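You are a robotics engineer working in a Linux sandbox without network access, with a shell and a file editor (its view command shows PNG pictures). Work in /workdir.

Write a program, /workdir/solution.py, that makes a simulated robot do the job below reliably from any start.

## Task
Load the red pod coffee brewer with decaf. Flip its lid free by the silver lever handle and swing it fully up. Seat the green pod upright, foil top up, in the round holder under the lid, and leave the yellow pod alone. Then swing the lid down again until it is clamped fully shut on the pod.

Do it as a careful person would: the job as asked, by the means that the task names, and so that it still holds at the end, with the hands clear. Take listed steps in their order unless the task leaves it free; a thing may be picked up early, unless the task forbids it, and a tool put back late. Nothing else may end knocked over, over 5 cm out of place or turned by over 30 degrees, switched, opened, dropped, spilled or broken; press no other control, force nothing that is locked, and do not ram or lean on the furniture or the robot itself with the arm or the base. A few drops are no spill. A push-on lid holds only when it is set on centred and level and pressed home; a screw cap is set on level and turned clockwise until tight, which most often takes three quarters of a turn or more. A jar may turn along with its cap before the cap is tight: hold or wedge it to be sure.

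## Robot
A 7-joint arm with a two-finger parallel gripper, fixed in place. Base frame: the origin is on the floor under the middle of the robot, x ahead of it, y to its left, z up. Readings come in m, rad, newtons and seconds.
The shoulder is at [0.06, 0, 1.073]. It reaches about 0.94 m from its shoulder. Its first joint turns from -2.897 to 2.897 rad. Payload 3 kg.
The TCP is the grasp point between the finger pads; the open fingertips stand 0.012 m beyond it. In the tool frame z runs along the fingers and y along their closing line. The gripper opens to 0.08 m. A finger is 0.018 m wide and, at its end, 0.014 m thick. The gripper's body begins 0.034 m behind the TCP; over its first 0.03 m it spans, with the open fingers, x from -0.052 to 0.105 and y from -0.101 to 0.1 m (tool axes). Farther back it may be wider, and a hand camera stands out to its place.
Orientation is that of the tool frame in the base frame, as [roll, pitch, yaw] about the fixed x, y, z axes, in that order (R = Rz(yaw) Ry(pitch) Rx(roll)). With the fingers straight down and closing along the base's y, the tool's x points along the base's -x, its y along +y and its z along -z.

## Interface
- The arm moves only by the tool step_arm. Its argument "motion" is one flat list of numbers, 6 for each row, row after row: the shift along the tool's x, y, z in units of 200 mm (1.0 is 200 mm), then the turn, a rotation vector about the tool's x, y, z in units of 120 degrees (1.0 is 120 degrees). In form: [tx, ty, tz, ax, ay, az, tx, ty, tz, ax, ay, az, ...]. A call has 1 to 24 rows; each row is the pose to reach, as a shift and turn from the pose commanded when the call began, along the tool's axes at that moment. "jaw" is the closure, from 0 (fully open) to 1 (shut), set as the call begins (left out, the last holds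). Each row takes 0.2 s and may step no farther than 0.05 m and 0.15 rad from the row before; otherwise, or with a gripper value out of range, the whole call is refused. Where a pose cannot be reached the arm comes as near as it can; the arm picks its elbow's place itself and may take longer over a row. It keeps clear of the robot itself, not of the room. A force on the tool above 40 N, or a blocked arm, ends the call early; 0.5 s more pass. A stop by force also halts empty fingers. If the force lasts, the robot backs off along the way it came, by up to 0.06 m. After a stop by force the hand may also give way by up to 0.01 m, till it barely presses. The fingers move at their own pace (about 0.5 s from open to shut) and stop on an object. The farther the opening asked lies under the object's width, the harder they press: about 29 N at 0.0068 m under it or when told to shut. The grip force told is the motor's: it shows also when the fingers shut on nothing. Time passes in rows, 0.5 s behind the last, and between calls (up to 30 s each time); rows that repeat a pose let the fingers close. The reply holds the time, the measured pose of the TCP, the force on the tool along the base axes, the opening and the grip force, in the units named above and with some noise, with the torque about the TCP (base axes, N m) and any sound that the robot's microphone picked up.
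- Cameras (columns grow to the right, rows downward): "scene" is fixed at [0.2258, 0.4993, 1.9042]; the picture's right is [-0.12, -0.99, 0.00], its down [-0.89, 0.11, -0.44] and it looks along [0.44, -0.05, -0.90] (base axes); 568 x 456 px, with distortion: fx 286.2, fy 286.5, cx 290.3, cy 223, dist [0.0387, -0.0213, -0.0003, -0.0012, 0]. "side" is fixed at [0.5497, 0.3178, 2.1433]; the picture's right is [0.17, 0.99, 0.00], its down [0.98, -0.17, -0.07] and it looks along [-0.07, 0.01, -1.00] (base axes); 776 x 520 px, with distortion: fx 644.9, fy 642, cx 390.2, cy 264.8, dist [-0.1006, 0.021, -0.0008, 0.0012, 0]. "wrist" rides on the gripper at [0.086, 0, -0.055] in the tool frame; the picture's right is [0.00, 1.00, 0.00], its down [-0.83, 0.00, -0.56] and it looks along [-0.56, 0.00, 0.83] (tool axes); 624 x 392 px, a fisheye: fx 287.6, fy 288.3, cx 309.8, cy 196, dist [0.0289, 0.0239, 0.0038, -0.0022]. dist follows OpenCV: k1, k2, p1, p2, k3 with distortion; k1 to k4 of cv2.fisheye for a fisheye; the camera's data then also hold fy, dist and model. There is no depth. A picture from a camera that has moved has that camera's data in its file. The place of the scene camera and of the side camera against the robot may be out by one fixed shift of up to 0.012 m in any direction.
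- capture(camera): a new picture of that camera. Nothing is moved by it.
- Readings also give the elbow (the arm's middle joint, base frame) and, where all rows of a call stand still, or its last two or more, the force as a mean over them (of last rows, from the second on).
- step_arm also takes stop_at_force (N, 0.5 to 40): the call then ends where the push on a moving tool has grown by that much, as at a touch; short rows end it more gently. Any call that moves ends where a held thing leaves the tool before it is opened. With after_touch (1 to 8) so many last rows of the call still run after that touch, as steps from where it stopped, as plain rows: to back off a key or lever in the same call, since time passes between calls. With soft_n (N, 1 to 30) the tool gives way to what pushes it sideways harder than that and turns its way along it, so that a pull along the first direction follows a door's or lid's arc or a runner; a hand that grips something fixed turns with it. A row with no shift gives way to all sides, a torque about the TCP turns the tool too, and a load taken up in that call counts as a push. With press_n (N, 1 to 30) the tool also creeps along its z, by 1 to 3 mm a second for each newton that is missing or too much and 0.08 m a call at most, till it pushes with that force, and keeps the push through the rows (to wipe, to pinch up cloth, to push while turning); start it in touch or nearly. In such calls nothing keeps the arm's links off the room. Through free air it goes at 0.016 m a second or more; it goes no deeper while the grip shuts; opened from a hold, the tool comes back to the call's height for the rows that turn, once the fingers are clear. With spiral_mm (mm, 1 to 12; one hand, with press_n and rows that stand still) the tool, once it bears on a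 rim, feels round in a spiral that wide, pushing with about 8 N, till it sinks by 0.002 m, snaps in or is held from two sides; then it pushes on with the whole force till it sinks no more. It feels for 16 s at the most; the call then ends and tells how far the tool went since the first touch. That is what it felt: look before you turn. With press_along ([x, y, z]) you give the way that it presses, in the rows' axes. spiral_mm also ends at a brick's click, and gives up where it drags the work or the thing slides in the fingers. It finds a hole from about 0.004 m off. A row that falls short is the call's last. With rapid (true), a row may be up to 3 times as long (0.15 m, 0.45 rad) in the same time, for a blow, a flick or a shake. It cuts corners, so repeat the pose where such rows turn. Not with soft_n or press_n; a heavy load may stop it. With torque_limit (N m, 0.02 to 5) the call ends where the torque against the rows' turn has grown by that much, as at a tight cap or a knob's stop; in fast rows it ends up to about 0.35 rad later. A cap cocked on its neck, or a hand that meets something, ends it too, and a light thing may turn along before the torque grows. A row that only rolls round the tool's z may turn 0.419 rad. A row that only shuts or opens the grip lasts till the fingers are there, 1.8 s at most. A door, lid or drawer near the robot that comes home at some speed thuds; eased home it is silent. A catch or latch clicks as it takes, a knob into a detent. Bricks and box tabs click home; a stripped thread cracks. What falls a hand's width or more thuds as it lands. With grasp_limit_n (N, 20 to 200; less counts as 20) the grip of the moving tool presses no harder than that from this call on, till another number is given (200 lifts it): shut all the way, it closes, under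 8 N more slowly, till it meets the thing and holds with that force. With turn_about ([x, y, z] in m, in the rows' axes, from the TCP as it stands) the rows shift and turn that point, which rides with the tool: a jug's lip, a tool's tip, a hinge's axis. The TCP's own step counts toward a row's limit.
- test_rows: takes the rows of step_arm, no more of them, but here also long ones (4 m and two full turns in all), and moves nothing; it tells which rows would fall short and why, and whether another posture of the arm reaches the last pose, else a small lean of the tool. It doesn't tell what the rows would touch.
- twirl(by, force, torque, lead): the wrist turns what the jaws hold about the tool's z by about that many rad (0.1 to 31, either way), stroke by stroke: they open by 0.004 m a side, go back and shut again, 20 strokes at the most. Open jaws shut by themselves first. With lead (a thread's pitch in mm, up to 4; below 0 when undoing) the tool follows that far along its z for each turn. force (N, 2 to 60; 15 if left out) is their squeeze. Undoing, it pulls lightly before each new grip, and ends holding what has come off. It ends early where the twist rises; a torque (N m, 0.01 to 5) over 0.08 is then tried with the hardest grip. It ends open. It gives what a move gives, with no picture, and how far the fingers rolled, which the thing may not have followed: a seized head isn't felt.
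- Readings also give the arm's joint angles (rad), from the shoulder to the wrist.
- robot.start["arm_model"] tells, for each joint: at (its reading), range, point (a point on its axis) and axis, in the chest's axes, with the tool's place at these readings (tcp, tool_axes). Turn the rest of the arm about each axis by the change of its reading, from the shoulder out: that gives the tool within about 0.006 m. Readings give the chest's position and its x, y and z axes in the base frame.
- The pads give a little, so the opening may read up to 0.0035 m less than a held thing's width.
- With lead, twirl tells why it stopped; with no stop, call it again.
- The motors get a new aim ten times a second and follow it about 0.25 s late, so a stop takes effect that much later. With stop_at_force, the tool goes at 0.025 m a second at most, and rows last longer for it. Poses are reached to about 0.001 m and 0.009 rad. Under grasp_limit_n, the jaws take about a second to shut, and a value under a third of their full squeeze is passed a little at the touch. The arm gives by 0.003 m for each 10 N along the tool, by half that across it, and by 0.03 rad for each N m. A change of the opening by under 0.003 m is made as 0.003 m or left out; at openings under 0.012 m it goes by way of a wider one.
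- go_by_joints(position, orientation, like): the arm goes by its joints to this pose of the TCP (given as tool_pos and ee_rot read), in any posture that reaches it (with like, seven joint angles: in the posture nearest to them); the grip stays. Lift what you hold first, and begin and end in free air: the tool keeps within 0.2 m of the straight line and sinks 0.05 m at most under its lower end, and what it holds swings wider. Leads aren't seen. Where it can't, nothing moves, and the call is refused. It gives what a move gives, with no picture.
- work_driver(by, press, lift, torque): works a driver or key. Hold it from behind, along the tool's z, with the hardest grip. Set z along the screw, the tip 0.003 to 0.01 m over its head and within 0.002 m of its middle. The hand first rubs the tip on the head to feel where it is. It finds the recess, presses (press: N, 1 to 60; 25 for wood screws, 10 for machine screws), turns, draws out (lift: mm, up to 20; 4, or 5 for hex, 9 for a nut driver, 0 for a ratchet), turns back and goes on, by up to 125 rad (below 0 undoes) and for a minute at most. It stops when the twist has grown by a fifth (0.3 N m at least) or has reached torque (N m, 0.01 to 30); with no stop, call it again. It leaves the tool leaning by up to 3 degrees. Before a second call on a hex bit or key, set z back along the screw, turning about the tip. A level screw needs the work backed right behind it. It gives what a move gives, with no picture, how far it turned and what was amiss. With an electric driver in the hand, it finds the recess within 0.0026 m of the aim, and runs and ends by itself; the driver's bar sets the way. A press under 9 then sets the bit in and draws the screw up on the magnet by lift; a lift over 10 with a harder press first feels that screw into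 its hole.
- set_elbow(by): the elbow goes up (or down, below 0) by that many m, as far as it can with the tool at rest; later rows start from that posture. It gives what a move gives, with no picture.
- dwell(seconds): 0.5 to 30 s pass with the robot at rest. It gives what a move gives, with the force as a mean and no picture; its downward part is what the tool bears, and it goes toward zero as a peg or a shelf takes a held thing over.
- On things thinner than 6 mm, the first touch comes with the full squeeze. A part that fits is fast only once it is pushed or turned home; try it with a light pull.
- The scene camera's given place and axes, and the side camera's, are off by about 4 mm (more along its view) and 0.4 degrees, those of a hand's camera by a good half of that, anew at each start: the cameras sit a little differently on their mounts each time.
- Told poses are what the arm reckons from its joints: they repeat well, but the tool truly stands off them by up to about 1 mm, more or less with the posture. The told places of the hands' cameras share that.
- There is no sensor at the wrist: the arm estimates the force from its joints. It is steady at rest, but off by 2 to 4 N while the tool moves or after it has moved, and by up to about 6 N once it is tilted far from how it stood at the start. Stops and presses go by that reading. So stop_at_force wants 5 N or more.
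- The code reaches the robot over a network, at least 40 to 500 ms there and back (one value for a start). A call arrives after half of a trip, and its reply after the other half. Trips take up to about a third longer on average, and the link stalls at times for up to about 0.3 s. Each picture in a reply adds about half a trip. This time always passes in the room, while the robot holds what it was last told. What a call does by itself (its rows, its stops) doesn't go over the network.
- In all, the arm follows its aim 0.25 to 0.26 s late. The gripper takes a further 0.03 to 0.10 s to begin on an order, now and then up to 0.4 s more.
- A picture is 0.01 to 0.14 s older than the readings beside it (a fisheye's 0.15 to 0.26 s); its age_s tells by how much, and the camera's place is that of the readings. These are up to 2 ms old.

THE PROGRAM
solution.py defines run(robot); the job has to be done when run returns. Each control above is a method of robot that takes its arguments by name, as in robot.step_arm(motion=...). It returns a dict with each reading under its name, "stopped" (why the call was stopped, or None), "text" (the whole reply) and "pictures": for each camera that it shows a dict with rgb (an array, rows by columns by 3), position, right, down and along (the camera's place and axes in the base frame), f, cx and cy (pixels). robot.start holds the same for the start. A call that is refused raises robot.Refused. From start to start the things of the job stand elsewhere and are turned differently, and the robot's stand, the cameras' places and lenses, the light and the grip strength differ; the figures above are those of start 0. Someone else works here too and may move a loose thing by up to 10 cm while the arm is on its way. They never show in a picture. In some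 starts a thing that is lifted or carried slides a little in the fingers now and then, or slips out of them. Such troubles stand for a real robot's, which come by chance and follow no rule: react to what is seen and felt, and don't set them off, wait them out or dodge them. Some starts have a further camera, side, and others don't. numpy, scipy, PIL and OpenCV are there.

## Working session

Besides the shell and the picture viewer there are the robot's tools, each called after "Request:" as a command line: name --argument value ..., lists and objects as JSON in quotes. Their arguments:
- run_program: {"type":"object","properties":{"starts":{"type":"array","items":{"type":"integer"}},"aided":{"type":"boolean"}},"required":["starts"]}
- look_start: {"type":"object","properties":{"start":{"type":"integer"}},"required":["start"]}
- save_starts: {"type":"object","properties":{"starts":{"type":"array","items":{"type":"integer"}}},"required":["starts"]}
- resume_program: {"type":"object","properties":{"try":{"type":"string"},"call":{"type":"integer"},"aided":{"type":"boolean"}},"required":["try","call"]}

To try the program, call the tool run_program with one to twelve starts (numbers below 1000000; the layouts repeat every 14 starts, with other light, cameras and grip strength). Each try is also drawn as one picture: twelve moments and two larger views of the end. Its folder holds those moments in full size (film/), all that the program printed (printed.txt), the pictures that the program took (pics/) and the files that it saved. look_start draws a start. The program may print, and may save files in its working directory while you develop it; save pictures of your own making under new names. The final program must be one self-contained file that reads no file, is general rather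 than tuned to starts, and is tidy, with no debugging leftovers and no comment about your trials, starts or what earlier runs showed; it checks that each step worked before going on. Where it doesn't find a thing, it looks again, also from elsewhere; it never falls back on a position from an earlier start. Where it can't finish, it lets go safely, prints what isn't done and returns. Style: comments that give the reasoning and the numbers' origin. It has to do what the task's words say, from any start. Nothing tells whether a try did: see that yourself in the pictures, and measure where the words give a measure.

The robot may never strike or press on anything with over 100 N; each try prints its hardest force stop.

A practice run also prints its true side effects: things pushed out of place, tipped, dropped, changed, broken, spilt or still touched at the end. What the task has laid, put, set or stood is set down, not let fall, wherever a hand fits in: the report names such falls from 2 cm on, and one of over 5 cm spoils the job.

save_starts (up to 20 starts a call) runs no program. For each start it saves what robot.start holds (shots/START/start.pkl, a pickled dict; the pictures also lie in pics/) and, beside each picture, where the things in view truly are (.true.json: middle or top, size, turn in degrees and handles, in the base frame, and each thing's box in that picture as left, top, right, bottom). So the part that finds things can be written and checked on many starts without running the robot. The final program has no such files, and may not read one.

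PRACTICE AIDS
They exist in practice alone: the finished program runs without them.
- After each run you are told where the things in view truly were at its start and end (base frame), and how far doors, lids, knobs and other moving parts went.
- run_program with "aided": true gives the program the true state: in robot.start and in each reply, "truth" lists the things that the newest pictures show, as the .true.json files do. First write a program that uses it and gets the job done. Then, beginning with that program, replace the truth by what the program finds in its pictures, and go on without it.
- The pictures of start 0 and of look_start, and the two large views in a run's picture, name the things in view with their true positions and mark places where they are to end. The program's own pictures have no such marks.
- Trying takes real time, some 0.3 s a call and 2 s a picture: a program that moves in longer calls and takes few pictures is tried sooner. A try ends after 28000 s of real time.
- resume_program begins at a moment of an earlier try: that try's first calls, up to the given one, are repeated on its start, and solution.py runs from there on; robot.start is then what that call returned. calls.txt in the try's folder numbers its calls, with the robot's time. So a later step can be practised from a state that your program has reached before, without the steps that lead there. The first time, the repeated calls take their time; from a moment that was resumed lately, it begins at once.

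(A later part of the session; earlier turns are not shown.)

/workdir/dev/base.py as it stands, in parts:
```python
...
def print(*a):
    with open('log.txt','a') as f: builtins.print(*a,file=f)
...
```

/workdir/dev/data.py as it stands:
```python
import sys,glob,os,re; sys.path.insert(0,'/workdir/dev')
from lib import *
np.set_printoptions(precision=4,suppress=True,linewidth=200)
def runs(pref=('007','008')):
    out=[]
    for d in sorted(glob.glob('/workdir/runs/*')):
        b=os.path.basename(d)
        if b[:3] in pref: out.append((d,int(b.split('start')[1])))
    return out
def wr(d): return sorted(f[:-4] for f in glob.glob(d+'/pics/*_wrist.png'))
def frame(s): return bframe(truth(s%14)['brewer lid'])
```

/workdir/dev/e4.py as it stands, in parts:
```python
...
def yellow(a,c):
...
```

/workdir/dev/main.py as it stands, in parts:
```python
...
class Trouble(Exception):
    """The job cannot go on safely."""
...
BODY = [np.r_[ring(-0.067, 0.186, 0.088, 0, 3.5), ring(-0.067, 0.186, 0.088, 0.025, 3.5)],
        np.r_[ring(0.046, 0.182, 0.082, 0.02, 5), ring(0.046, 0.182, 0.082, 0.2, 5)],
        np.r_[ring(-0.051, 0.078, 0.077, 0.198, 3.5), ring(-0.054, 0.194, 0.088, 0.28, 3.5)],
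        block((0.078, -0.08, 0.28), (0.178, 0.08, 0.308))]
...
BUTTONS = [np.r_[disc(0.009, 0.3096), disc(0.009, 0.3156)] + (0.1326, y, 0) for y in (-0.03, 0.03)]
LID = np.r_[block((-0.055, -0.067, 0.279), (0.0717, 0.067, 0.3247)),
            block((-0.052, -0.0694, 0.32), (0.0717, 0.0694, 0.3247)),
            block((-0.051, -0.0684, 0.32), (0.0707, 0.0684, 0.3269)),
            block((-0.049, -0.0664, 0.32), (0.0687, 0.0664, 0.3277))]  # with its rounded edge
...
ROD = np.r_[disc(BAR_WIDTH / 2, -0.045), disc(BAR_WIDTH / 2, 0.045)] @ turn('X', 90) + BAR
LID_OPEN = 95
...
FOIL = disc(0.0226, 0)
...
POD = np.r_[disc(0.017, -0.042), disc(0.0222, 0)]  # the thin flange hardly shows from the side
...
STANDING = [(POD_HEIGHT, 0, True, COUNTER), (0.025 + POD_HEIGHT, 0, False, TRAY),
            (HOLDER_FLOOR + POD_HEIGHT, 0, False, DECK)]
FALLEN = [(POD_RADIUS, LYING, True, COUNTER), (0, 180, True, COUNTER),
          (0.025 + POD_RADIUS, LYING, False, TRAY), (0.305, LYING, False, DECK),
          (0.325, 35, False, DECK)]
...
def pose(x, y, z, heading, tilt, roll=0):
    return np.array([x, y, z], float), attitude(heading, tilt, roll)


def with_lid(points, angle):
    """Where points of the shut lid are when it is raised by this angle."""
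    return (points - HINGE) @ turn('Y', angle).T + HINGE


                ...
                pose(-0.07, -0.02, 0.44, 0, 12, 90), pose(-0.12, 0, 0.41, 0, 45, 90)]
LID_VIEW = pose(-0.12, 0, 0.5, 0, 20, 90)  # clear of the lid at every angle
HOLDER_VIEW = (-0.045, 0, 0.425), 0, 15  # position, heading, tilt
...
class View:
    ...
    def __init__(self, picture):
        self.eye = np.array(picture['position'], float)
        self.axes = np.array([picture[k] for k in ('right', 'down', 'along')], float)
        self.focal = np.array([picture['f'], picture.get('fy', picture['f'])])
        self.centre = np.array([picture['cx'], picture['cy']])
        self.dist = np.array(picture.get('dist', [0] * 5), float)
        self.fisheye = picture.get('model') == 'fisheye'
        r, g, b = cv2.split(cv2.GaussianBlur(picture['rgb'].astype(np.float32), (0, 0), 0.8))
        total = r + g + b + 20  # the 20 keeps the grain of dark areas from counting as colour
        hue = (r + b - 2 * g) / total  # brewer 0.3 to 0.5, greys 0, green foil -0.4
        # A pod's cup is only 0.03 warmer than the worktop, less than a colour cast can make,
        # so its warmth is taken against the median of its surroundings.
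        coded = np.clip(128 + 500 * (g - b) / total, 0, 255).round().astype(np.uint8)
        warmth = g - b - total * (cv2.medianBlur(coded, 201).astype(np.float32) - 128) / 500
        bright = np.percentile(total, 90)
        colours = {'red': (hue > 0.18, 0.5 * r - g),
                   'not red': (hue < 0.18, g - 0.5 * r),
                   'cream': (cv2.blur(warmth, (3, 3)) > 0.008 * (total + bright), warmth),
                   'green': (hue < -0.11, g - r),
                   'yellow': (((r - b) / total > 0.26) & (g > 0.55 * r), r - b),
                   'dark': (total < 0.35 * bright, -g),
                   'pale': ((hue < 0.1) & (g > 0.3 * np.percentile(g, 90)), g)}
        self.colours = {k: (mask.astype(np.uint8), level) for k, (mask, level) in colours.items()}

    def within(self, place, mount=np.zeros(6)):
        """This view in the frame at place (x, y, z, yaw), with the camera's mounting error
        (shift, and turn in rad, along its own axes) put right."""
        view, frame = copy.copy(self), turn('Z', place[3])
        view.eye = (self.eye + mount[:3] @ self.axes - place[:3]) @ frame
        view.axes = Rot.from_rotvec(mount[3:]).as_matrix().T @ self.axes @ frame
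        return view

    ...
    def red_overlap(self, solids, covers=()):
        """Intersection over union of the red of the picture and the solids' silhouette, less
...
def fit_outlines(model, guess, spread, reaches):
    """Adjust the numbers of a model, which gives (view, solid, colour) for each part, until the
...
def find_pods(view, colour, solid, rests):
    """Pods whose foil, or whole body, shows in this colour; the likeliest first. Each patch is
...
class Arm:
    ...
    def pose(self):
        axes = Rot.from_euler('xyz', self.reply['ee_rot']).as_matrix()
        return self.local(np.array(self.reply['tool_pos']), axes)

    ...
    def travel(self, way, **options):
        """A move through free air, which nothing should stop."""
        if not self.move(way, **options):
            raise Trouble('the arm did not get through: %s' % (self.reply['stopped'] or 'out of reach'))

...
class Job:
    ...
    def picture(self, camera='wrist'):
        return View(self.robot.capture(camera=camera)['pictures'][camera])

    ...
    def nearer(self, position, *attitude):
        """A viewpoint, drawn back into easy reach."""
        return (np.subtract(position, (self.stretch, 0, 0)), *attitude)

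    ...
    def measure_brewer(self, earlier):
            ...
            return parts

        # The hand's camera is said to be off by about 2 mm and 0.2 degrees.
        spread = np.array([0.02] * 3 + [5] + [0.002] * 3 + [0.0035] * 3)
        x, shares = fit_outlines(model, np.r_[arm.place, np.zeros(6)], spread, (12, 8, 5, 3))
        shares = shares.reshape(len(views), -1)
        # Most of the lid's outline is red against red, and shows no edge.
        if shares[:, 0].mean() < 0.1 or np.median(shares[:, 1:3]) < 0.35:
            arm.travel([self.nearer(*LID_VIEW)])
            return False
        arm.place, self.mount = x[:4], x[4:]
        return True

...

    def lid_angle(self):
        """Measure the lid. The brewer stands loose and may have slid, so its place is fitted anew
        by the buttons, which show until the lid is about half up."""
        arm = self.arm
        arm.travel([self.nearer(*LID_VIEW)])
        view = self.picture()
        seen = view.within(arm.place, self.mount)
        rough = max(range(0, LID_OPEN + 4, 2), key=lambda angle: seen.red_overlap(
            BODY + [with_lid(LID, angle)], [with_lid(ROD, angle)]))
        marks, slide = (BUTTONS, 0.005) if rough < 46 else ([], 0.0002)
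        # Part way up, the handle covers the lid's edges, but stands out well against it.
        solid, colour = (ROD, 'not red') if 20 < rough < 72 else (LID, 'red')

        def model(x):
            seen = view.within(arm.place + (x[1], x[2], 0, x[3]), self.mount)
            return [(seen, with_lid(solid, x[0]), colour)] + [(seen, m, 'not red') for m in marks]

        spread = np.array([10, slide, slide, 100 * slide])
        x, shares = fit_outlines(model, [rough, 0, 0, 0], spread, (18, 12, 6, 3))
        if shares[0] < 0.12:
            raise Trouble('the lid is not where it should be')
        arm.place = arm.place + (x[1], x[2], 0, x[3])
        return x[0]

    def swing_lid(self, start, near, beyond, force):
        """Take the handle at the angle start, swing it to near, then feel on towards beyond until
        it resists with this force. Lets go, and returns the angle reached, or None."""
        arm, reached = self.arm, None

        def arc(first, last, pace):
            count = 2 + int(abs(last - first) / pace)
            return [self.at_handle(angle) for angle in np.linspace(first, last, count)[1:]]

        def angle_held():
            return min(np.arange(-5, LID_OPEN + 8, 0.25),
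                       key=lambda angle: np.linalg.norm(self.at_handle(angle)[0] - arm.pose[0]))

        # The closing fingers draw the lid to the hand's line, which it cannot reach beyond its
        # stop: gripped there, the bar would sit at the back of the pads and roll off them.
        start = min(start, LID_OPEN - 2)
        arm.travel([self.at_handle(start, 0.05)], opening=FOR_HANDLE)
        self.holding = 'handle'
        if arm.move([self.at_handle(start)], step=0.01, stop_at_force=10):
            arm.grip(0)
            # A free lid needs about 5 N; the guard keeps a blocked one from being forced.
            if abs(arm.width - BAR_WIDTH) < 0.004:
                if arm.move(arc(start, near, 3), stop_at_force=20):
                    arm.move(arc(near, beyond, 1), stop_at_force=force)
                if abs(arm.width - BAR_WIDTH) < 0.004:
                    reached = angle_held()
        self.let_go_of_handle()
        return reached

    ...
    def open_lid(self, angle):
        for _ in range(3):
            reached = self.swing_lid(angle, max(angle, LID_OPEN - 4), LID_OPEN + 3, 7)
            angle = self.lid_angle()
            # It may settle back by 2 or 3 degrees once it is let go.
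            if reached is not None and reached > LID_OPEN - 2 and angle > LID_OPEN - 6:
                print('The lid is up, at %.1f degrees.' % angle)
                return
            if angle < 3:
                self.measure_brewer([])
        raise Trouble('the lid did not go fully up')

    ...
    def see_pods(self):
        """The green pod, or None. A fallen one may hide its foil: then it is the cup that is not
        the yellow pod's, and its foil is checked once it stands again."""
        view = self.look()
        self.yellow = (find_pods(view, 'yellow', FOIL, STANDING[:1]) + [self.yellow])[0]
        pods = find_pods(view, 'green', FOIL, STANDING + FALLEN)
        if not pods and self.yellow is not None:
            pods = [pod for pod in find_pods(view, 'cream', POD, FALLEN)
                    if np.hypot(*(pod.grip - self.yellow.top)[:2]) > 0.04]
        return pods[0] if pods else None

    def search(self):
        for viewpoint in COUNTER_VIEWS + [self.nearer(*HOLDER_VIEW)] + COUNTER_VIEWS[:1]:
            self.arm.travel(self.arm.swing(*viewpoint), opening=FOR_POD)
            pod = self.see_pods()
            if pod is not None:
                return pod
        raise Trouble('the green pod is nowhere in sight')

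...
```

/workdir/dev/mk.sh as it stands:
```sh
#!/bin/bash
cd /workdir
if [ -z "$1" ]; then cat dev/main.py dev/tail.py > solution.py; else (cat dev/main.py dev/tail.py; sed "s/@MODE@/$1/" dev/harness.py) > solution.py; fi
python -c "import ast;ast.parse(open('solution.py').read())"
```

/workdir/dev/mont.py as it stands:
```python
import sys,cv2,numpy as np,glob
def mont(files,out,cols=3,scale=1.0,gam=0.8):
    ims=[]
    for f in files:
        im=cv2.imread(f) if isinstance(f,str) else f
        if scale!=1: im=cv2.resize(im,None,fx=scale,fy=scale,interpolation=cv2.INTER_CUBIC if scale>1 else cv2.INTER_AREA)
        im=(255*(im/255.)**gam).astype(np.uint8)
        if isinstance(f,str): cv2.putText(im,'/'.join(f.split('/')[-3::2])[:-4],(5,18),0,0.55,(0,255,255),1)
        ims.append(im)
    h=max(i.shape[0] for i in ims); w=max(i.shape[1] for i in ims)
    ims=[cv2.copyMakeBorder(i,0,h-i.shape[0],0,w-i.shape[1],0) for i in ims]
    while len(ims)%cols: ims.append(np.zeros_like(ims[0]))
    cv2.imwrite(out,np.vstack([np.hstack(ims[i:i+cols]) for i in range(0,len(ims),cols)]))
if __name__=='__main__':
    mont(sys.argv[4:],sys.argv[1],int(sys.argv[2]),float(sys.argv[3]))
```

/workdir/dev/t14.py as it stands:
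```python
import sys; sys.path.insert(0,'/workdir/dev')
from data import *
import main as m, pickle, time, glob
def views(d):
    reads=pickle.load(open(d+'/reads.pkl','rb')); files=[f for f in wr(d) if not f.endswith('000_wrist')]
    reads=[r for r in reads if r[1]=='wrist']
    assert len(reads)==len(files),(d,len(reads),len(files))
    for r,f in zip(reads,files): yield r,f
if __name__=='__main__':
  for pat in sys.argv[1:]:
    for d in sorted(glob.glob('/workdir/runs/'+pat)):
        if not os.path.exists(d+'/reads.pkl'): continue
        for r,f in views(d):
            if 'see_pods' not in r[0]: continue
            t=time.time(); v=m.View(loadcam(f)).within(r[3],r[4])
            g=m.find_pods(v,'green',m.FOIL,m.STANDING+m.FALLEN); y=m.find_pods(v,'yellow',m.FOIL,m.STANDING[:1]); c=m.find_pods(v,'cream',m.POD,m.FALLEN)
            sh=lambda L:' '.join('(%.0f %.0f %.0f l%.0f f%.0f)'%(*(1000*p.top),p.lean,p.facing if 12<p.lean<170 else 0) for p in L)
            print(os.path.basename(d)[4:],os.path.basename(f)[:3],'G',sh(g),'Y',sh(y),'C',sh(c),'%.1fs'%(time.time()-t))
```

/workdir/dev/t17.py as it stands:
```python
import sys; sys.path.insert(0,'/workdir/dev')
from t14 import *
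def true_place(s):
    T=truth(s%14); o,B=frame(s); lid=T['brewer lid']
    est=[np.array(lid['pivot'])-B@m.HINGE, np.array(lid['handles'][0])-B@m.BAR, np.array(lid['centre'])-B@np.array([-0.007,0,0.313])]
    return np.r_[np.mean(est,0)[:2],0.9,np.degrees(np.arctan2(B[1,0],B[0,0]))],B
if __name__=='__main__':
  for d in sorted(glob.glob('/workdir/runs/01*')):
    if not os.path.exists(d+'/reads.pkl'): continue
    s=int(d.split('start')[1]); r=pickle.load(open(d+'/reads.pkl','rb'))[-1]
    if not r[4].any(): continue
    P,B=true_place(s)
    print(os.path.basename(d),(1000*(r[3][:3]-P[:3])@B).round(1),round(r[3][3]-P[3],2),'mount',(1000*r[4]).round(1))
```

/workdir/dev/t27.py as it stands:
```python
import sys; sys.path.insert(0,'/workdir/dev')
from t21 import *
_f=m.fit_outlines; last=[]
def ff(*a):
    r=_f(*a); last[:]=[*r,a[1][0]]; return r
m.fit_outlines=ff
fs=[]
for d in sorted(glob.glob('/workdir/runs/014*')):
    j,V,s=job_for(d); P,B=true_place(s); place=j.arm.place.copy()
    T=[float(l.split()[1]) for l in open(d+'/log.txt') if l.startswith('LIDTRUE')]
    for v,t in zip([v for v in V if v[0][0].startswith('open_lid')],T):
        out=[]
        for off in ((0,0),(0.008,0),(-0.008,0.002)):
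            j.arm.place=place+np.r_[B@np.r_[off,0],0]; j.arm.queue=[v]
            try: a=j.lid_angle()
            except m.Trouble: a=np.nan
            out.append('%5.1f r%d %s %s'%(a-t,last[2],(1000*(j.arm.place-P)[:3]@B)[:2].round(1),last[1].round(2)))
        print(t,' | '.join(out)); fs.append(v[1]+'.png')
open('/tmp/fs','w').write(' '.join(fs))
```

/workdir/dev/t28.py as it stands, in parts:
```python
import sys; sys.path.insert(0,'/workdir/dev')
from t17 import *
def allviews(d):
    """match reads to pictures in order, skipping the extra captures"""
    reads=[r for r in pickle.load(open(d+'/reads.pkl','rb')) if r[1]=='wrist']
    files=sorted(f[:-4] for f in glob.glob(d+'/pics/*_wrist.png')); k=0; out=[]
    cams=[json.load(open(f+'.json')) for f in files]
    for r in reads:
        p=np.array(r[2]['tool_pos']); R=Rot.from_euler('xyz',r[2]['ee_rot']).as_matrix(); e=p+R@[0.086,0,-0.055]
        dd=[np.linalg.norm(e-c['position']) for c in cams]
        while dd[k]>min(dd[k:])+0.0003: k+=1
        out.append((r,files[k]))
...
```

```bash
cd /workdir; python - <<'E'
s=open('dev/t14.py').read()
s=s.replace("    assert len(reads)==len(files),(d,len(reads),len(files))\n","""    if len(reads)!=len(files):
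        from t28 import allviews
        yield from allviews(d); return
""")
open('dev/t14.py','w').write(s)
E
grep -n "views" dev/t17.py | head -3
(python dev/t14.py '010*' '011*' '012*' '015*' > /tmp/pods_before.txt 2>&1) ; wc -l /tmp/pods_before.txt
python - <<'E'
s=open('/workdir/dev/main.py').read()
old=s[s.index("        hue = (r + b - 2 * g) / total"):s.index("        # A pod's cup is only")]
s=s.replace(old,"""        # Greys lie within 0.03 of 0. The brewer has 0.3 to 0.5 and the green foil -0.4, but both
        # are glossy: under glare they keep as little as 0.12 and -0.07.
        hue = (r + b - 2 * g) / total
""")
s=s.replace("colours = {'red': (hue > 0.18, 0.5 * r - g),","colours = {'red': (hue > 0.1, 0.5 * r - g),")
s=s.replace("'green': (hue < -0.11, g - r),","'green': ((hue < -0.055) & (g > 0.95 * r), g - r),")
open('/workdir/dev/main.py','w').write(s)
E
(python dev/t14.py '010*' '011*' '012*' '015*' > /tmp/pods_after.txt 2>&1) & python dev/t21.py '015*' '012*' '010*' '011*' 2>&1 | cut -c1-220; wait
python - <<'E'
import re
A=open('/tmp/pods_before.txt').read().splitlines(); B=open('/tmp/pods_after.txt').read().splitlines()
print(len(A),len(B))
for a,b in zip(A,B):
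    ga,gb=(re.search(r' G (\([^)]*\))?',x) for x in (a,b))
    if not ga or not gb: print(a,b); continue
    na,nb=([float(v) for v in re.findall(r'-?\d+',g.group(1) or '')] for g in (ga,gb))
    if len(na)!=len(nb) or any(abs(x-y)>1.5 for x,y in zip(na,nb)): print(a.split(' Y ')[0],'=>',b.split(' G ')[1].split(' Y ')[0])
E
```

```text
140 /tmp/pods_before.txt
015_start1 [ 0.3 -0.2  0.1] 94.0 [ 0. -0.] [0.44] | 94.3 [ 0. -0.] [0.39] | 94.3 [ 0. -0.] [0.39]
015_start11 [-1.2  0.4  0.4] 92.0 [ 0. -0.] [0.41] | H[-0.8  0.2] | -0.1 [ 0.4 -0.4] [0.23 0.83 0.81] | -0.1 [ 0.4 -0.4] [0.23 0.83 0.81]
Traceback (most recent call last):
  File "/workdir/dev/t21.py", line 33, in <module>
    j.arm.queue=[v]; j.measure_holder(); out.append('H%s'%(1000*(j.arm.place-P)[:3]@B)[:2].round(1))
                     ~~~~~~~~~~~~~~~~^^
  File "/workdir/dev/main.py", line 760, in measure_holder
    self.arm.travel(self.arm.swing(np.subtract(position, (back, 0, 0)), heading, tilt),
    ~~~~~~~~~~~~~~~^^^^^^^^^^^^^^^^^^^^^^^^^^^^^^^^^^^^^^^^^^^^^^^^^^^^^^^^^^^^^^^^^^^^
  File "/workdir/dev/t21.py", line 7, in travel
    r,f=self.queue.pop(0); self.reply=dict(self.reply,**r[2]); self.file=f
        ~~~~~~~~~~~~~~^^^
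IndexError: pop from empty list
140 140
start2 068 G  => (-161 183 23 l80 f119)
start5 054 G  => (-228 157 23 l80 f117)
start1 056 G  => (-263 166 23 l80 f-109)
start7 053 G  => (-177 62 24 l80 f61)
start7 060 G  => (-177 63 24 l80 f61)
start7 067 G  => (-177 62 23 l80 f61)
start7 073 G  => (-176 62 24 l80 f61)
start7 079 G  => (-177 62 23 l80 f61)
start7 085 G  => (-176 63 24 l80 f61)
start7 091 G  => (-176 62 24 l80 f61)
start7 097 G  => (-177 62 23 l80 f62)
start7 103 G  => (-177 63 24 l80 f62)
start7 109 G  => (-177 62 24 l80 f61)
start7 115 G  => (-176 62 24 l80 f61)
start9 058 G  => (-131 203 24 l79 f-76)
start11 050 G  => (-178 273 41 l0 f0)
```

```bash
cd /workdir; grep -E "^start(2 068|5 054|1 056|7 053|9 058)" /tmp/pods_after.txt | cut -c1-200; python dev/t28.py 015_start12; python dev/t21.py '015_start7' '012*' '010*' '011*' 2>&1 | cut -c1-220; python dev/t27.py | cut -c1-50
```

```text
start2 068 G (-161 183 23 l80 f119) Y (-237 296 41 l0 f0) C (-161 184 23 l80 f119) 0.1s
start5 054 G (-228 157 23 l80 f117) Y (-238 295 41 l0 f0) C (-228 157 23 l80 f117) 0.1s
start1 056 G (-263 166 23 l80 f-109) Y (-236 294 41 l0 f0) C (-264 166 23 l80 f-110) 0.1s
start7 053 G (-177 62 24 l80 f61) Y (-237 295 41 l0 f0) C (-177 63 23 l80 f61) 0.1s
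start9 058 G (-131 203 24 l79 f-76) Y (-238 294 41 l0 f0) C (-131 204 23 l80 f114) 0.1s
find_brewer/run /workdir/runs/015_start12/pics/003_wrist
measure_brewer/find_brewer /workdir/runs/015_start12/pics/006_wrist
measure_brewer/find_brewer /workdir/runs/015_start12/pics/009_wrist
measure_brewer/find_brewer /workdir/runs/015_start12/pics/012_wrist
measure_brewer/find_brewer /workdir/runs/015_start12/pics/014_wrist
lid_angle/open_lid /workdir/runs/015_start12/pics/093_wrist
look/measure_holder /workdir/runs/015_start12/pics/093_wrist
look/see_pods /workdir/runs/015_start12/pics/093_wrist
look/see_pods /workdir/runs/015_start12/pics/093_wrist
look/pod_in_hand /workdir/runs/015_start12/pics/093_wrist
look/see_pods /workdir/runs/015_start12/pics/093_wrist
lid_angle/shut_lid /workdir/runs/015_start12/pics/093_wrist
lid_angle/shut_lid /workdir/runs/015_start12/pics/093_wrist
015_start7 [ 0.5 -0.2 -0.3] 94.8 [-0.  0.] [0.41] | H[ 0.1 -1. ] | 94.8 [-0.  0.] [0.36] | 0.1 [-0.3  0.2] [0.27 0.66 1.  ]
012_start1 [ 0.7 -0.2  0. ] 92.7 [-0. -0.] [0.38] | H[-0.1 -0.6] | 92.6 [ 0. -0.] [0.39] | -0.0 [0.9 0.1] [0.25 0.72 0.62]
012_start11 [-1.2  0.4  0.2] 91.5 [-0. -0.] [0.34] | H[-1.2 -0.1] | 91.2 [-0. -0.] [0.36] | 0.4 [-2.5 -0.6] [0.25 0.83 0.83]
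012_start12 [-0.1 -0.8  0.4] 93.6 [0. 0.] [0.45] | H[-0.  -0.9] | 93.5 [0. 0.] [0.45]
012_start4 [-0.2  0.5 -0.6] 93.6 [0. 0.] [0.48] | H[0.2 0. ] | 93.8 [0. 0.] [0.52] | 0.4 [-0.3  0.2] [0.23 0.8  1.  ]
012_start7 [ 0.3 -0.1 -0.1] 92.4 [0. 0.] [0.44] | H[-0.1 -0.5]
012_start9 [-0.3 -0.8 -0.5] 93.4 [0.  0.1] [0.52] | H[-0.1 -1.3] | 93.5 [0. 0.] [0.45] | 0.3 [0.6 0.1] [0.23 0.92 0.83]
010_start14 [-0.9  0.5  0.2] 93.9 [ 0. -0.] [0.39] | H[-0.7  0.4] | 93.7 [0. 0.] [0.38] | -0.0 [ 0.7 -0.1] [0.27 0.84 0.88]
010_start16 [ 0.8 -0.   0.1] 93.8 [0. 0.] [0.45] | H[ 0.6 -0.2] | 93.7 [0. 0.] [0.47] | 0.4 [ 0.5 -0.3] [0.23 0.81 0.86]
010_start19 [ 0.1  1.3 -0.6] 93.7 [0. 0.] [0.47] | H[0.7 0.9] | 94.1 [0. 0.] [0.42] | 0.5 [ 1.2 -0.1] [0.28 0.66 0.81]
010_start21 [-0.4 -0.7  0.2] 94.0 [-0.  0.] [0.44] | H[-0.1 -0.7] | 94.1 [-0.  0.] [0.44] | 0.1 [0.6 0.1] [0.25 0.88 0.84]
010_start22 [-0.5 -0.5  0.4] 94.0 [0. 0.] [0.52] | H[-0.3 -0. ] | 93.7 [0.  0.1] [0.52] | 0.0 [-2.6 -0.5] [0.27 0.95 1.  ]
010_start24 [-0.6  0.1  0.4] 94.3 [0.  0.1] [0.52] | H[-0.3  0. ] | 94.3 [0.  0.1] [0.5] | 0.5 [ 0.5 -0.3] [0.25 0.64 0.97]
011_start0 [ 0.9  0.6 -0.3] 93.2 [0. 0.] [0.42] | H[0.8 0.3] | 92.9 [0. 0.] [0.41] | 0.2 [0.7 0.3] [0.23 0.92 0.84]
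011_start2 [-1.2 -0.4  0.2] 92.7 [0. 0.] [0.44] | H[-1.6 -0.6] | 92.8 [0. 0.] [0.39] | 0.4 [-0.4  0.2] [0.25 0.95 0.98]
011_start3 [-0.4 -0.2  0.8] 92.8 [0. 0.] [0.47] | H[ 0.3 -0.7] | 92.9 [0. 0.] [0.44] | 0.2 [0.4 0. ] [0.27 0.8  0.8 ]
011_start4 [-0.3  0.5 -0.6] 92.7 [0. 0.] [0.44] | H[0.4 0.1]
011_start5 [-0.1  0.1  0.3] 92.3 [0. 0.] [0.52] | H[ 0.7 -0.4] | 92.0 [0. 0.] [0.52] | 0.3 [-0.   0.5] [0.25 0.77 0.86]
7.3   0.2 r8 [-0.4  0.1] [0.27 0.83 0.75] |  -0.0 
15.2  -1.0 r16 [-0.4 -0.5] [0.39 0.83 0.78] |  -1.
24.7   0.0 r24 [-1.2 -0.1] [0.77 0.83 0.78] |   5.
32.8  -0.1 r32 [-0.5  0.1] [0.77 0.84 0.78] |  -0.
41.6  -0.0 r42 [-1.1  0.8] [0.88 0.83 0.81] |  -0.
49.7  -0.1 r50 [-0.9  0.5] [0.88] |  -1.9 r48 [7.1
57.7  -0.2 r58 [-0.9  0.5] [0.86] |  -1.8 r56 [7.1
65.7  -0.0 r66 [-0.9  0.5] [0.44] |  -1.6 r64 [7.1
74.8   1.3 r76 [-0.9  0.5] [0.41] |  -1.0 r74 [7.1
84.0   0.1 r84 [-0.9  0.5] [0.44] |  -2.7 r82 [7.1
8.1  -0.0 r8 [-0.   0.3] [0.28 0.64 1.  ] |  -0.1 
15.4   0.3 r16 [-0.4  0.9] [0.27 0.84 0.91] |   0.
24.8  -0.5 r24 [-0.   0.8] [0.64 0.89 0.73] |  -0.
33.0  -0.1 r32 [-0.4  0.9] [0.7  0.86 0.94] |  -0.
41.8  -0.0 r42 [-0.7  1. ] [0.72 0.97 0.89] |  -0.
49.9  -0.1 r50 [-0.4  0.3] [0.83] |  -2.4 r48 [7.6
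58.2  -0.1 r58 [-0.4  0.3] [0.81] |  -2.1 r56 [7.6
66.0  -0.1 r66 [-0.4  0.3] [0.44] |  -1.9 r64 [7.6
74.8  -1.3 r76 [-0.3  0.4] [0.34] |  -3.7 r74 [7.6
84.0  -0.1 r86 [-0.4  0.3] [0.45] |  -2.9 r82 [7.6
```

```bash
cd /workdir; python - <<'E'
s=open('dev/main.py').read()
old=s[s.index("    def lid_angle(self):"):s.index("    def swing_lid(self")]
new='''    def fit_lid(self, view):
        """The share of edges that fit, the lid's angle and the brewer's place. The brewer stands
        loose and may have slid; its buttons tell that, and show until the lid is about half up."""
        place = self.arm.place
        seen = view.within(place, self.mount)
        rough = max(range(0, LID_OPEN + 4, 2), key=lambda angle: seen.red_overlap(
            BODY + [with_lid(LID, angle)], [with_lid(ROD, angle)]))
        marks, slide = (BUTTONS, 0.005) if rough < 46 else ([], 0.0002)
        # Part way up, the handle covers the lid's edges, but stands out well against it.
        solid, colour = (ROD, 'not red') if 18 < rough < 72 else (LID, 'red')

        def model(x):
            seen = view.within(place + (x[1], x[2], 0, x[3]), self.mount)
            return [(seen, with_lid(solid, x[0]), colour)] + [(seen, m, 'not red') for m in marks]

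        spread = np.array([10, slide, slide, 100 * slide])
        x, shares = fit_outlines(model, [rough, 0, 0, 0], spread, (18, 12, 6, 3))
        return shares[0], x[0], place + (x[1], x[2], 0, x[3])

    def lid_angle(self, expected):
        """Measure the lid; from a second place too, if it does not look as expected."""
        fits = []
        for viewpoint in LID_VIEWS:
            self.arm.travel([self.nearer(*viewpoint)])
            share, angle, place = self.fit_lid(self.picture())
            if share > 0.12:  # half of what the shut lid shows
                fits.append((share, angle, place))
                if abs(angle - expected) < 5:
                    del fits[:-1]
                    break
        if not fits:
            raise Trouble('the lid is not to be seen')
        _, angle, self.arm.place = max(fits, key=lambda fit: fit[0])
        return angle

'''
s=s.replace(old,new)
s=s.replace("LID_VIEW = pose(-0.12, 0, 0.5, 0, 20, 90)  # clear of the lid at every angle",
"# These are clear of the lid at every angle.\nLID_VIEWS = [pose(-0.12, 0, 0.5, 0, 20, 90), pose(-0.11, -0.02, 0.54, 0, 20, 90)]")
s=s.replace("arm.travel([self.nearer(*LID_VIEW)])\n            return False","arm.travel([self.nearer(*LID_VIEWS[0])])\n            return False")
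s=s.replace("""            angle = self.lid_angle()
            # It may settle""","""            angle = self.lid_angle(LID_OPEN)
            # It may settle""")
s=s.replace("""        angle = self.lid_angle()
        for force in""","""        angle = self.lid_angle(LID_OPEN)
        for force in""")
s=s.replace("""            angle = self.lid_angle()
            # Without""","""            angle = self.lid_angle(0)
            # Without""")
s=s.replace("angle > LID_OPEN - 6:","angle > LID_OPEN - 5:")
open('dev/main.py','w').write(s)
E
grep -n "LID_VIEW\b\|lid_angle" dev/main.py; python dev/mont.py /tmp/m.png 1 1.6 runs/012_start9/pics/058_wrist.png; grep TRUTH runs/012_start9/log.txt | head -3
```

```text
635:    def lid_angle(self, expected):
691:            angle = self.lid_angle(LID_OPEN)
701:        angle = self.lid_angle(LID_OPEN)
705:            angle = self.lid_angle(0)
```

View /tmp/m.png

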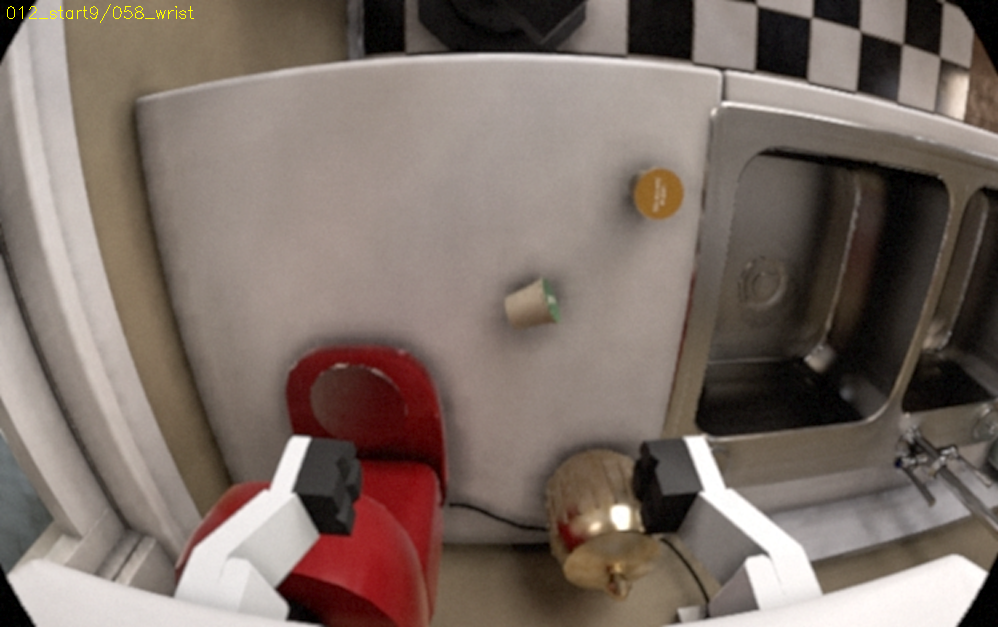

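```bash
cd /workdir; python - <<'E'
s=open('dev/main.py').read()
old=s[s.index("        pods = find_pods(view, 'green', FOIL, STANDING + FALLEN)"):s.index("        return pods[0] if pods else None")]
new='''        pods = find_pods(view, 'green', FOIL, STANDING + FALLEN)
        if pods and not pods[0].upright:
            # A foil seen nearly edge on could face either way; the cup behind it tells which.
            pods = [cup for cup in find_pods(view, 'cream', POD, FALLEN)
                    if np.linalg.norm(cup.top - pods[0].top) < 0.01] + pods
        elif not pods and self.yellow is not None:
            pods = [cup for cup in find_pods(view, 'cream', POD, FALLEN)
                    if np.hypot(*(cup.grip - self.yellow.top)[:2]) > 0.04]
'''
s=s.replace(old,new)
open('dev/main.py','w').write(s)
E
grep -E "l(7|8|9)[0-9] " /tmp/pods_after.txt | sed 's/ Y [^C]*C/ C/' | cut -c1-150 | head -50; dev/mk.sh tip
```

```text
start14 034 G (-84 138 41 l0 f0) C (-78 138 -0 l180 f0) (-61 138 23 l80 f2) 0.2s
start14 056 G (-2 1 323 l0 f0) (-3 1 325 l1 f0) (5 1 313 l86 f180) C  0.1s
start16 034 G (-49 217 41 l0 f0) C (-28 223 23 l80 f15) (-43 218 -0 l180 f0) 0.2s
start16 055 G (-1 1 323 l0 f0) (-3 1 325 l1 f0) (6 0 312 l87 f179) C  0.1s
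start19 032 G (-75 329 41 l0 f0) (-66 336 24 l79 f-140) C  0.1s
start19 053 G (-1 -1 323 l0 f0) (-3 -1 325 l1 f0) (6 -1 312 l88 f179) C  0.1s
start21 068 G (-0 2 322 l0 f0) (-2 2 324 l2 f0) (7 2 312 l88 f-179) C  0.1s
start22 041 G (-102 178 41 l0 f0) C (-81 188 23 l80 f32) (-96 180 -0 l180 f0) 0.2s
start22 062 G (0 -1 322 l1 f0) (-2 -1 324 l2 f0) (8 -1 312 l89 f180) C  0.1s
start24 055 G (-2 0 323 l0 f0) (-4 0 325 l2 f0) (6 0 312 l89 f-179) C  0.1s
start0 033 G (-84 137 41 l0 f0) C (-61 137 23 l80 f0) (-77 138 -0 l180 f0) 0.2s
start0 054 G  C (-189 165 24 l80 f34) (-203 153 -0 l180 f0) 0.1s
start0 057 G (-189 165 23 l80 f34) C (-189 166 23 l80 f34) (-241 293 0 l179 f0) 0.1s
start0 061 G  C (-187 165 23 l80 f33) (-235 316 23 l80 f91) (-234 301 -0 l180 f0) (-204 159 -0 l180 f0) 0.1s
start0 064 G (-187 166 23 l80 f35) C (-187 166 23 l80 f34) 0.1s
start0 068 G (-189 165 23 l80 f34) C (-188 165 23 l80 f33) 0.1s
start0 108 G (-0 -0 323 l0 f0) (-2 -0 325 l1 f0) (7 -0 312 l89 f179) C  0.1s
start2 033 G (-50 216 41 l0 f0) (-40 219 24 l79 f-164) C (-28 220 23 l80 f4) (-44 218 -0 l180 f0) 0.2s
start2 039 G (-49 216 41 l0 f0) (-40 219 24 l79 f-165) C (-28 222 23 l80 f14) (-44 216 -0 l180 f0) 0.2s
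start2 046 G (-50 217 41 l0 f0) C (-28 224 23 l80 f26) (-43 219 -0 l180 f0) 0.2s
start2 068 G (-161 183 23 l80 f119) C (-161 184 23 l80 f119) 0.1s
start2 071 G (-160 184 23 l80 f120) C (-161 184 23 l80 f120) (-240 297 0 l179 f0) 0.1s
start2 073 G (-160 183 23 l80 f119) C (-160 183 23 l80 f119) 0.1s
start2 115 G (-2 -1 323 l1 f0) (-3 -1 325 l2 f0) (6 -1 312 l88 f179) C  0.1s
start3 056 G  C (-229 93 23 l80 f54) 0.1s
start3 058 G (-229 94 23 l80 f54) C (-229 94 23 l80 f54) 0.1s
start3 061 G (-228 93 24 l80 f55) C (-228 93 23 l80 f54) 0.1s
start3 102 G (-1 -0 323 l0 f0) (-3 -0 325 l2 f0) (7 -0 312 l88 f179) C  0.1s
start4 054 G  C (-190 52 23 l80 f-107) 0.1s
start4 057 G  C (-190 52 23 l80 f-107) (-183 68 -0 l180 f0) (-242 296 0 l179 f0) 0.1s
start4 061 G (-189 52 23 l80 f-107) C (-189 52 23 l80 f-106) (-237 317 23 l80 f93) (-236 302 -0 l180 f0) 0.1s
start4 064 G  C (-189 52 23 l80 f-107) (-256 306 23 l80 f148) (-185 70 -0 l180 f0) 0.1s
start4 070 G  C (-190 52 23 l80 f-108) 0.1s
start5 032 G (-77 327 41 l0 f0) (-68 334 24 l79 f-140) C  0.1s
start5 054 G (-228 157 23 l80 f117) C (-228 157 23 l80 f117) 0.1s
start5 057 G (-228 158 23 l80 f116) C (-228 159 23 l80 f116) 0.1s
start5 060 G (-227 156 24 l80 f117) C (-227 157 23 l80 f116) 0.1s
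start5 104 G (-2 2 323 l0 f0) (-3 2 325 l1 f0) (6 1 313 l88 f180) C  0.1s
start1 056 G (-263 166 23 l80 f-109) C (-264 166 23 l80 f-110) 0.1s
start1 060 G  C (-263 166 23 l80 f-109) 0.1s
start11 054 G (-175 90 23 l80 f136) C (-175 90 23 l80 f136) 0.1s
start11 058 G  C (-176 90 23 l79 f137) 0.1s
start12 034 G (-122 176 41 l0 f0) C (-102 186 24 l80 f28) 0.1s
start12 058 G (-128 71 23 l80 f107) C (-128 72 23 l80 f107) 0.1s
start12 062 G  C (-128 73 23 l80 f106) 0.1s
start12 101 G (-1 0 323 l0 f0) (-3 0 325 l2 f0) (8 0 312 l90 f180) C  0.1s
start4 054 G  C (-192 52 23 l80 f-109) 0.1s
start4 058 G  C (-191 53 23 l80 f-109) 0.1s
start4 097 G (0 3 323 l0 f0) (-2 3 325 l2 f0) (11 3 311 l90 f-180) C  0.1s
start7 053 G (-177 62 24 l80 f61) C (-177 63 23 l80 f61) 0.1s
```

Request:
run_program --starts '[7,1,9,12]' --aided true

```text
start 7: the program ran to its end; ended at 216 s after 95 calls; force stops 0; side effects: none; picture: runs/016_start7/film.png
truly, at the start (base frame, m): brewer lid middle [0.696, 0.166, 1.213], turned to -0.0 degrees (shut 0.0, open 95.0); decaf pod middle [0.462, 0.127, 0.92], turned 136.0 degrees; brewer pod holder top [0.701, 0.17, 1.179], turned -45.0 degrees
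truly, at the end (base frame, m): brewer lid middle [0.696, 0.166, 1.213], turned to -0.0 degrees (shut 0.0, open 95.0); decaf pod middle [0.702, 0.172, 1.201], turned 122.0 degrees; brewer pod holder top [0.701, 0.17, 1.179], turned -45.0 degrees; small cup button middle [0.773, 0.285, 1.214], slid to -0.0 (shut 0.0, open 0.004); large cup button middle [0.815, 0.243, 1.214], slid to -0.0 (shut 0.0, open 0.004); back window middle [0.709, -0.207, 1.315], slid to 0.0 (shut 0.0, open 0.36); pod coffee brewer middle [0.766, 0.236, 1.055], turned -45.0 degrees
truly, parts that move: brewer lid turns from 0 (shut) to 95 (open) degrees: -0 at the start, -0 to 95 on the way, -0 at the end; small cup button slides from 0 (shut) to 4 (open) mm: -0 at the start, -0 to -0 on the way, -0 at the end; back window slides from 0 (shut) to 360 (open) mm: 0 at the start, 0 to 0 on the way, 0 at the end; large cup button slides from 0 (shut) to 4 (open) mm: -0 at the start, -0 to -0 on the way, -0 at the end; corner drawer slides from 0 (shut) to 368 (open) mm: 0 at the start, 0 to 0 on the way, 0 at the end
The lid is up, at 94.9 degrees.
HARNESS tip at [-0.2009  0.0429  0.05  ] 70.79255697255263
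The pod leans by 80 degrees.
The pod is seated, 0.2 mm off centre.
The lid is shut, at 0.3 degrees.
The brewer is loaded with the decaf pod and shut.

start 1: the program ran to its end; ended at 228 s after 99 calls; force stops 0; side effects: none; picture: runs/016_start1/film.png
truly, at the start (base frame, m): brewer lid middle [0.696, 0.378, 1.213], turned to -0.0 degrees (shut 0.0, open 95.0); decaf pod middle [0.383, 0.288, 0.92], turned 47.0 degrees
truly, at the end (base frame, m): brewer lid middle [0.696, 0.378, 1.213], turned to -0.0 degrees (shut 0.0, open 95.0); decaf pod middle [0.698, 0.386, 1.201], turned 38.0 degrees; back window middle [0.709, 0.005, 1.315], slid to 0.0 (shut 0.0, open 0.36); back window lock middle [0.702, -0.001, 1.573], turned to 0.0 degrees (shut 0.0, open 100.0); large cup button middle [0.815, 0.455, 1.214], slid to -0.0 (shut 0.0, open 0.004); small cup button middle [0.773, 0.497, 1.214], slid to -0.0 (shut 0.0, open 0.004); pod coffee brewer middle [0.766, 0.448, 1.055], turned -45.0 degrees
truly, parts that move: brewer lid turns from 0 (shut) to 95 (open) degrees: -0 at the start, -0 to 95 on the way, -0 at the end; back window slides from 0 (shut) to 360 (open) mm: 0 at the start, 0 to 0 on the way, 0 at the end; back window lock turns from 0 (shut) to 100 (open) degrees: 0 at the start, 0 to 0 on the way, 0 at the end; small cup button slides from 0 (shut) to 4 (open) mm: -0 at the start, -0 to -0 on the way, -0 at the end; large cup button slides from 0 (shut) to 4 (open) mm: -0 at the start, -0 to -0 on the way, -0 at the end; corner drawer slides from 0 (shut) to 368 (open) mm: 0 at the start, 0 to 0 on the way, 0 at the end
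The lid is up, at 94.5 degrees.
The pod has slipped out of the fingers.
HARNESS tip at [-0.1963  0.1903  0.05  ] 29.323393740356124
The pod leans by 80 degrees.
The pod has slipped out of the fingers.
The pod is seated, 4.8 mm off centre.
The lid is shut, at -0.1 degrees.
The brewer is loaded with the decaf pod and shut.

start 9: the program ran to its end; ended at 199 s after 90 calls; force stops 0; side effects: none; picture: runs/016_start9/film.png
truly, at the start (base frame, m): brewer lid middle [0.59, 0.343, 1.213], turned to -0.0 degrees (shut 0.0, open 95.0); decaf pod middle [0.426, 0.344, 0.92], turned 21.0 degrees
truly, at the end (base frame, m): brewer lid middle [0.59, 0.342, 1.213], turned to -0.0 degrees (shut 0.0, open 95.0); decaf pod middle [0.595, 0.347, 1.201], turned 11.0 degrees; small cup button middle [0.667, 0.462, 1.214], slid to -0.0 (shut 0.0, open 0.004); large cup button middle [0.709, 0.419, 1.214], slid to -0.0 (shut 0.0, open 0.004); back window middle [0.603, -0.03, 1.315], slid to 0.0 (shut 0.0, open 0.36); pod coffee brewer middle [0.66, 0.413, 1.055], turned -45.0 degrees
truly, parts that move: brewer lid turns from 0 (shut) to 95 (open) degrees: -0 at the start, -0 to 95 on the way, -0 at the end; back window slides from 0 (shut) to 360 (open) mm: 0 at the start, 0 to 0 on the way, 0 at the end; small cup button slides from 0 (shut) to 4 (open) mm: -0 at the start, -0 to -0 on the way, -0 at the end; large cup button slides from 0 (shut) to 4 (open) mm: -0 at the start, -0 to -0 on the way, -0 at the end
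The lid is up, at 94.7 degrees.
HARNESS tip at [-0.1171  0.1807  0.05  ] 113.09057938026143
The pod leans by 80 degrees.
The pod is seated, 0.7 mm off centre.
The lid is shut, at 0.0 degrees.
The brewer is loaded with the decaf pod and shut.

start 12: the program ran to its end; ended at 221 s after 90 calls; force stops 0; side effects: none; picture: runs/016_start12/film.png
truly, at the start (base frame, m): brewer lid middle [0.625, 0.378, 1.213], turned to -0.0 degrees (shut 0.0, open 95.0); decaf pod middle [0.419, 0.421, 0.92], turned -42.0 degrees; brewer pod holder top [0.63, 0.383, 1.179], turned -45.0 degrees; back window lock middle [0.631, -0.001, 1.573], turned to 0.0 degrees (shut 0.0, open 100.0); back window middle [0.638, 0.005, 1.315], slid to 0.0 (shut 0.0, open 0.36)
truly, at the end (base frame, m): brewer lid middle [0.625, 0.378, 1.213], turned to -0.0 degrees (shut 0.0, open 95.0); decaf pod middle [0.631, 0.383, 1.201], turned -18.0 degrees; brewer pod holder top [0.63, 0.383, 1.179], turned -45.0 degrees; back window middle [0.638, 0.005, 1.315], slid to 0.0 (shut 0.0, open 0.36); large cup button middle [0.745, 0.455, 1.214], slid to -0.0 (shut 0.0, open 0.004); small cup button middle [0.702, 0.497, 1.214], slid to -0.0 (shut 0.0, open 0.004); back window lock middle [0.631, -0.001, 1.573], turned to 0.0 degrees (shut 0.0, open 100.0); pod coffee brewer middle [0.696, 0.448, 1.055], turned -45.0 degrees
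truly, parts that move: brewer lid turns from 0 (shut) to 95 (open) degrees: -0 at the start, -0 to 95 on the way, -0 at the end; back window lock turns from 0 (shut) to 100 (open) degrees: 0 at the start, 0 to 0 on the way, 0 at the end; back window slides from 0 (shut) to 360 (open) mm: 0 at the start, 0 to 0 on the way, 0 at the end; small cup button slides from 0 (shut) to 4 (open) mm: -0 at the start, -0 to -0 on the way, -0 at the end; large cup button slides from 0 (shut) to 4 (open) mm: -0 at the start, -0 to -0 on the way, -0 at the end
The lid is up, at 94.8 degrees.
HARNESS tip at [-0.1287  0.0487  0.05  ] 110.80276655055167
The pod leans by 80 degrees.
The pod is seated, 1.0 mm off centre.
The lid is shut, at 0.3 degrees.
The brewer is loaded with the decaf pod and shut.
```

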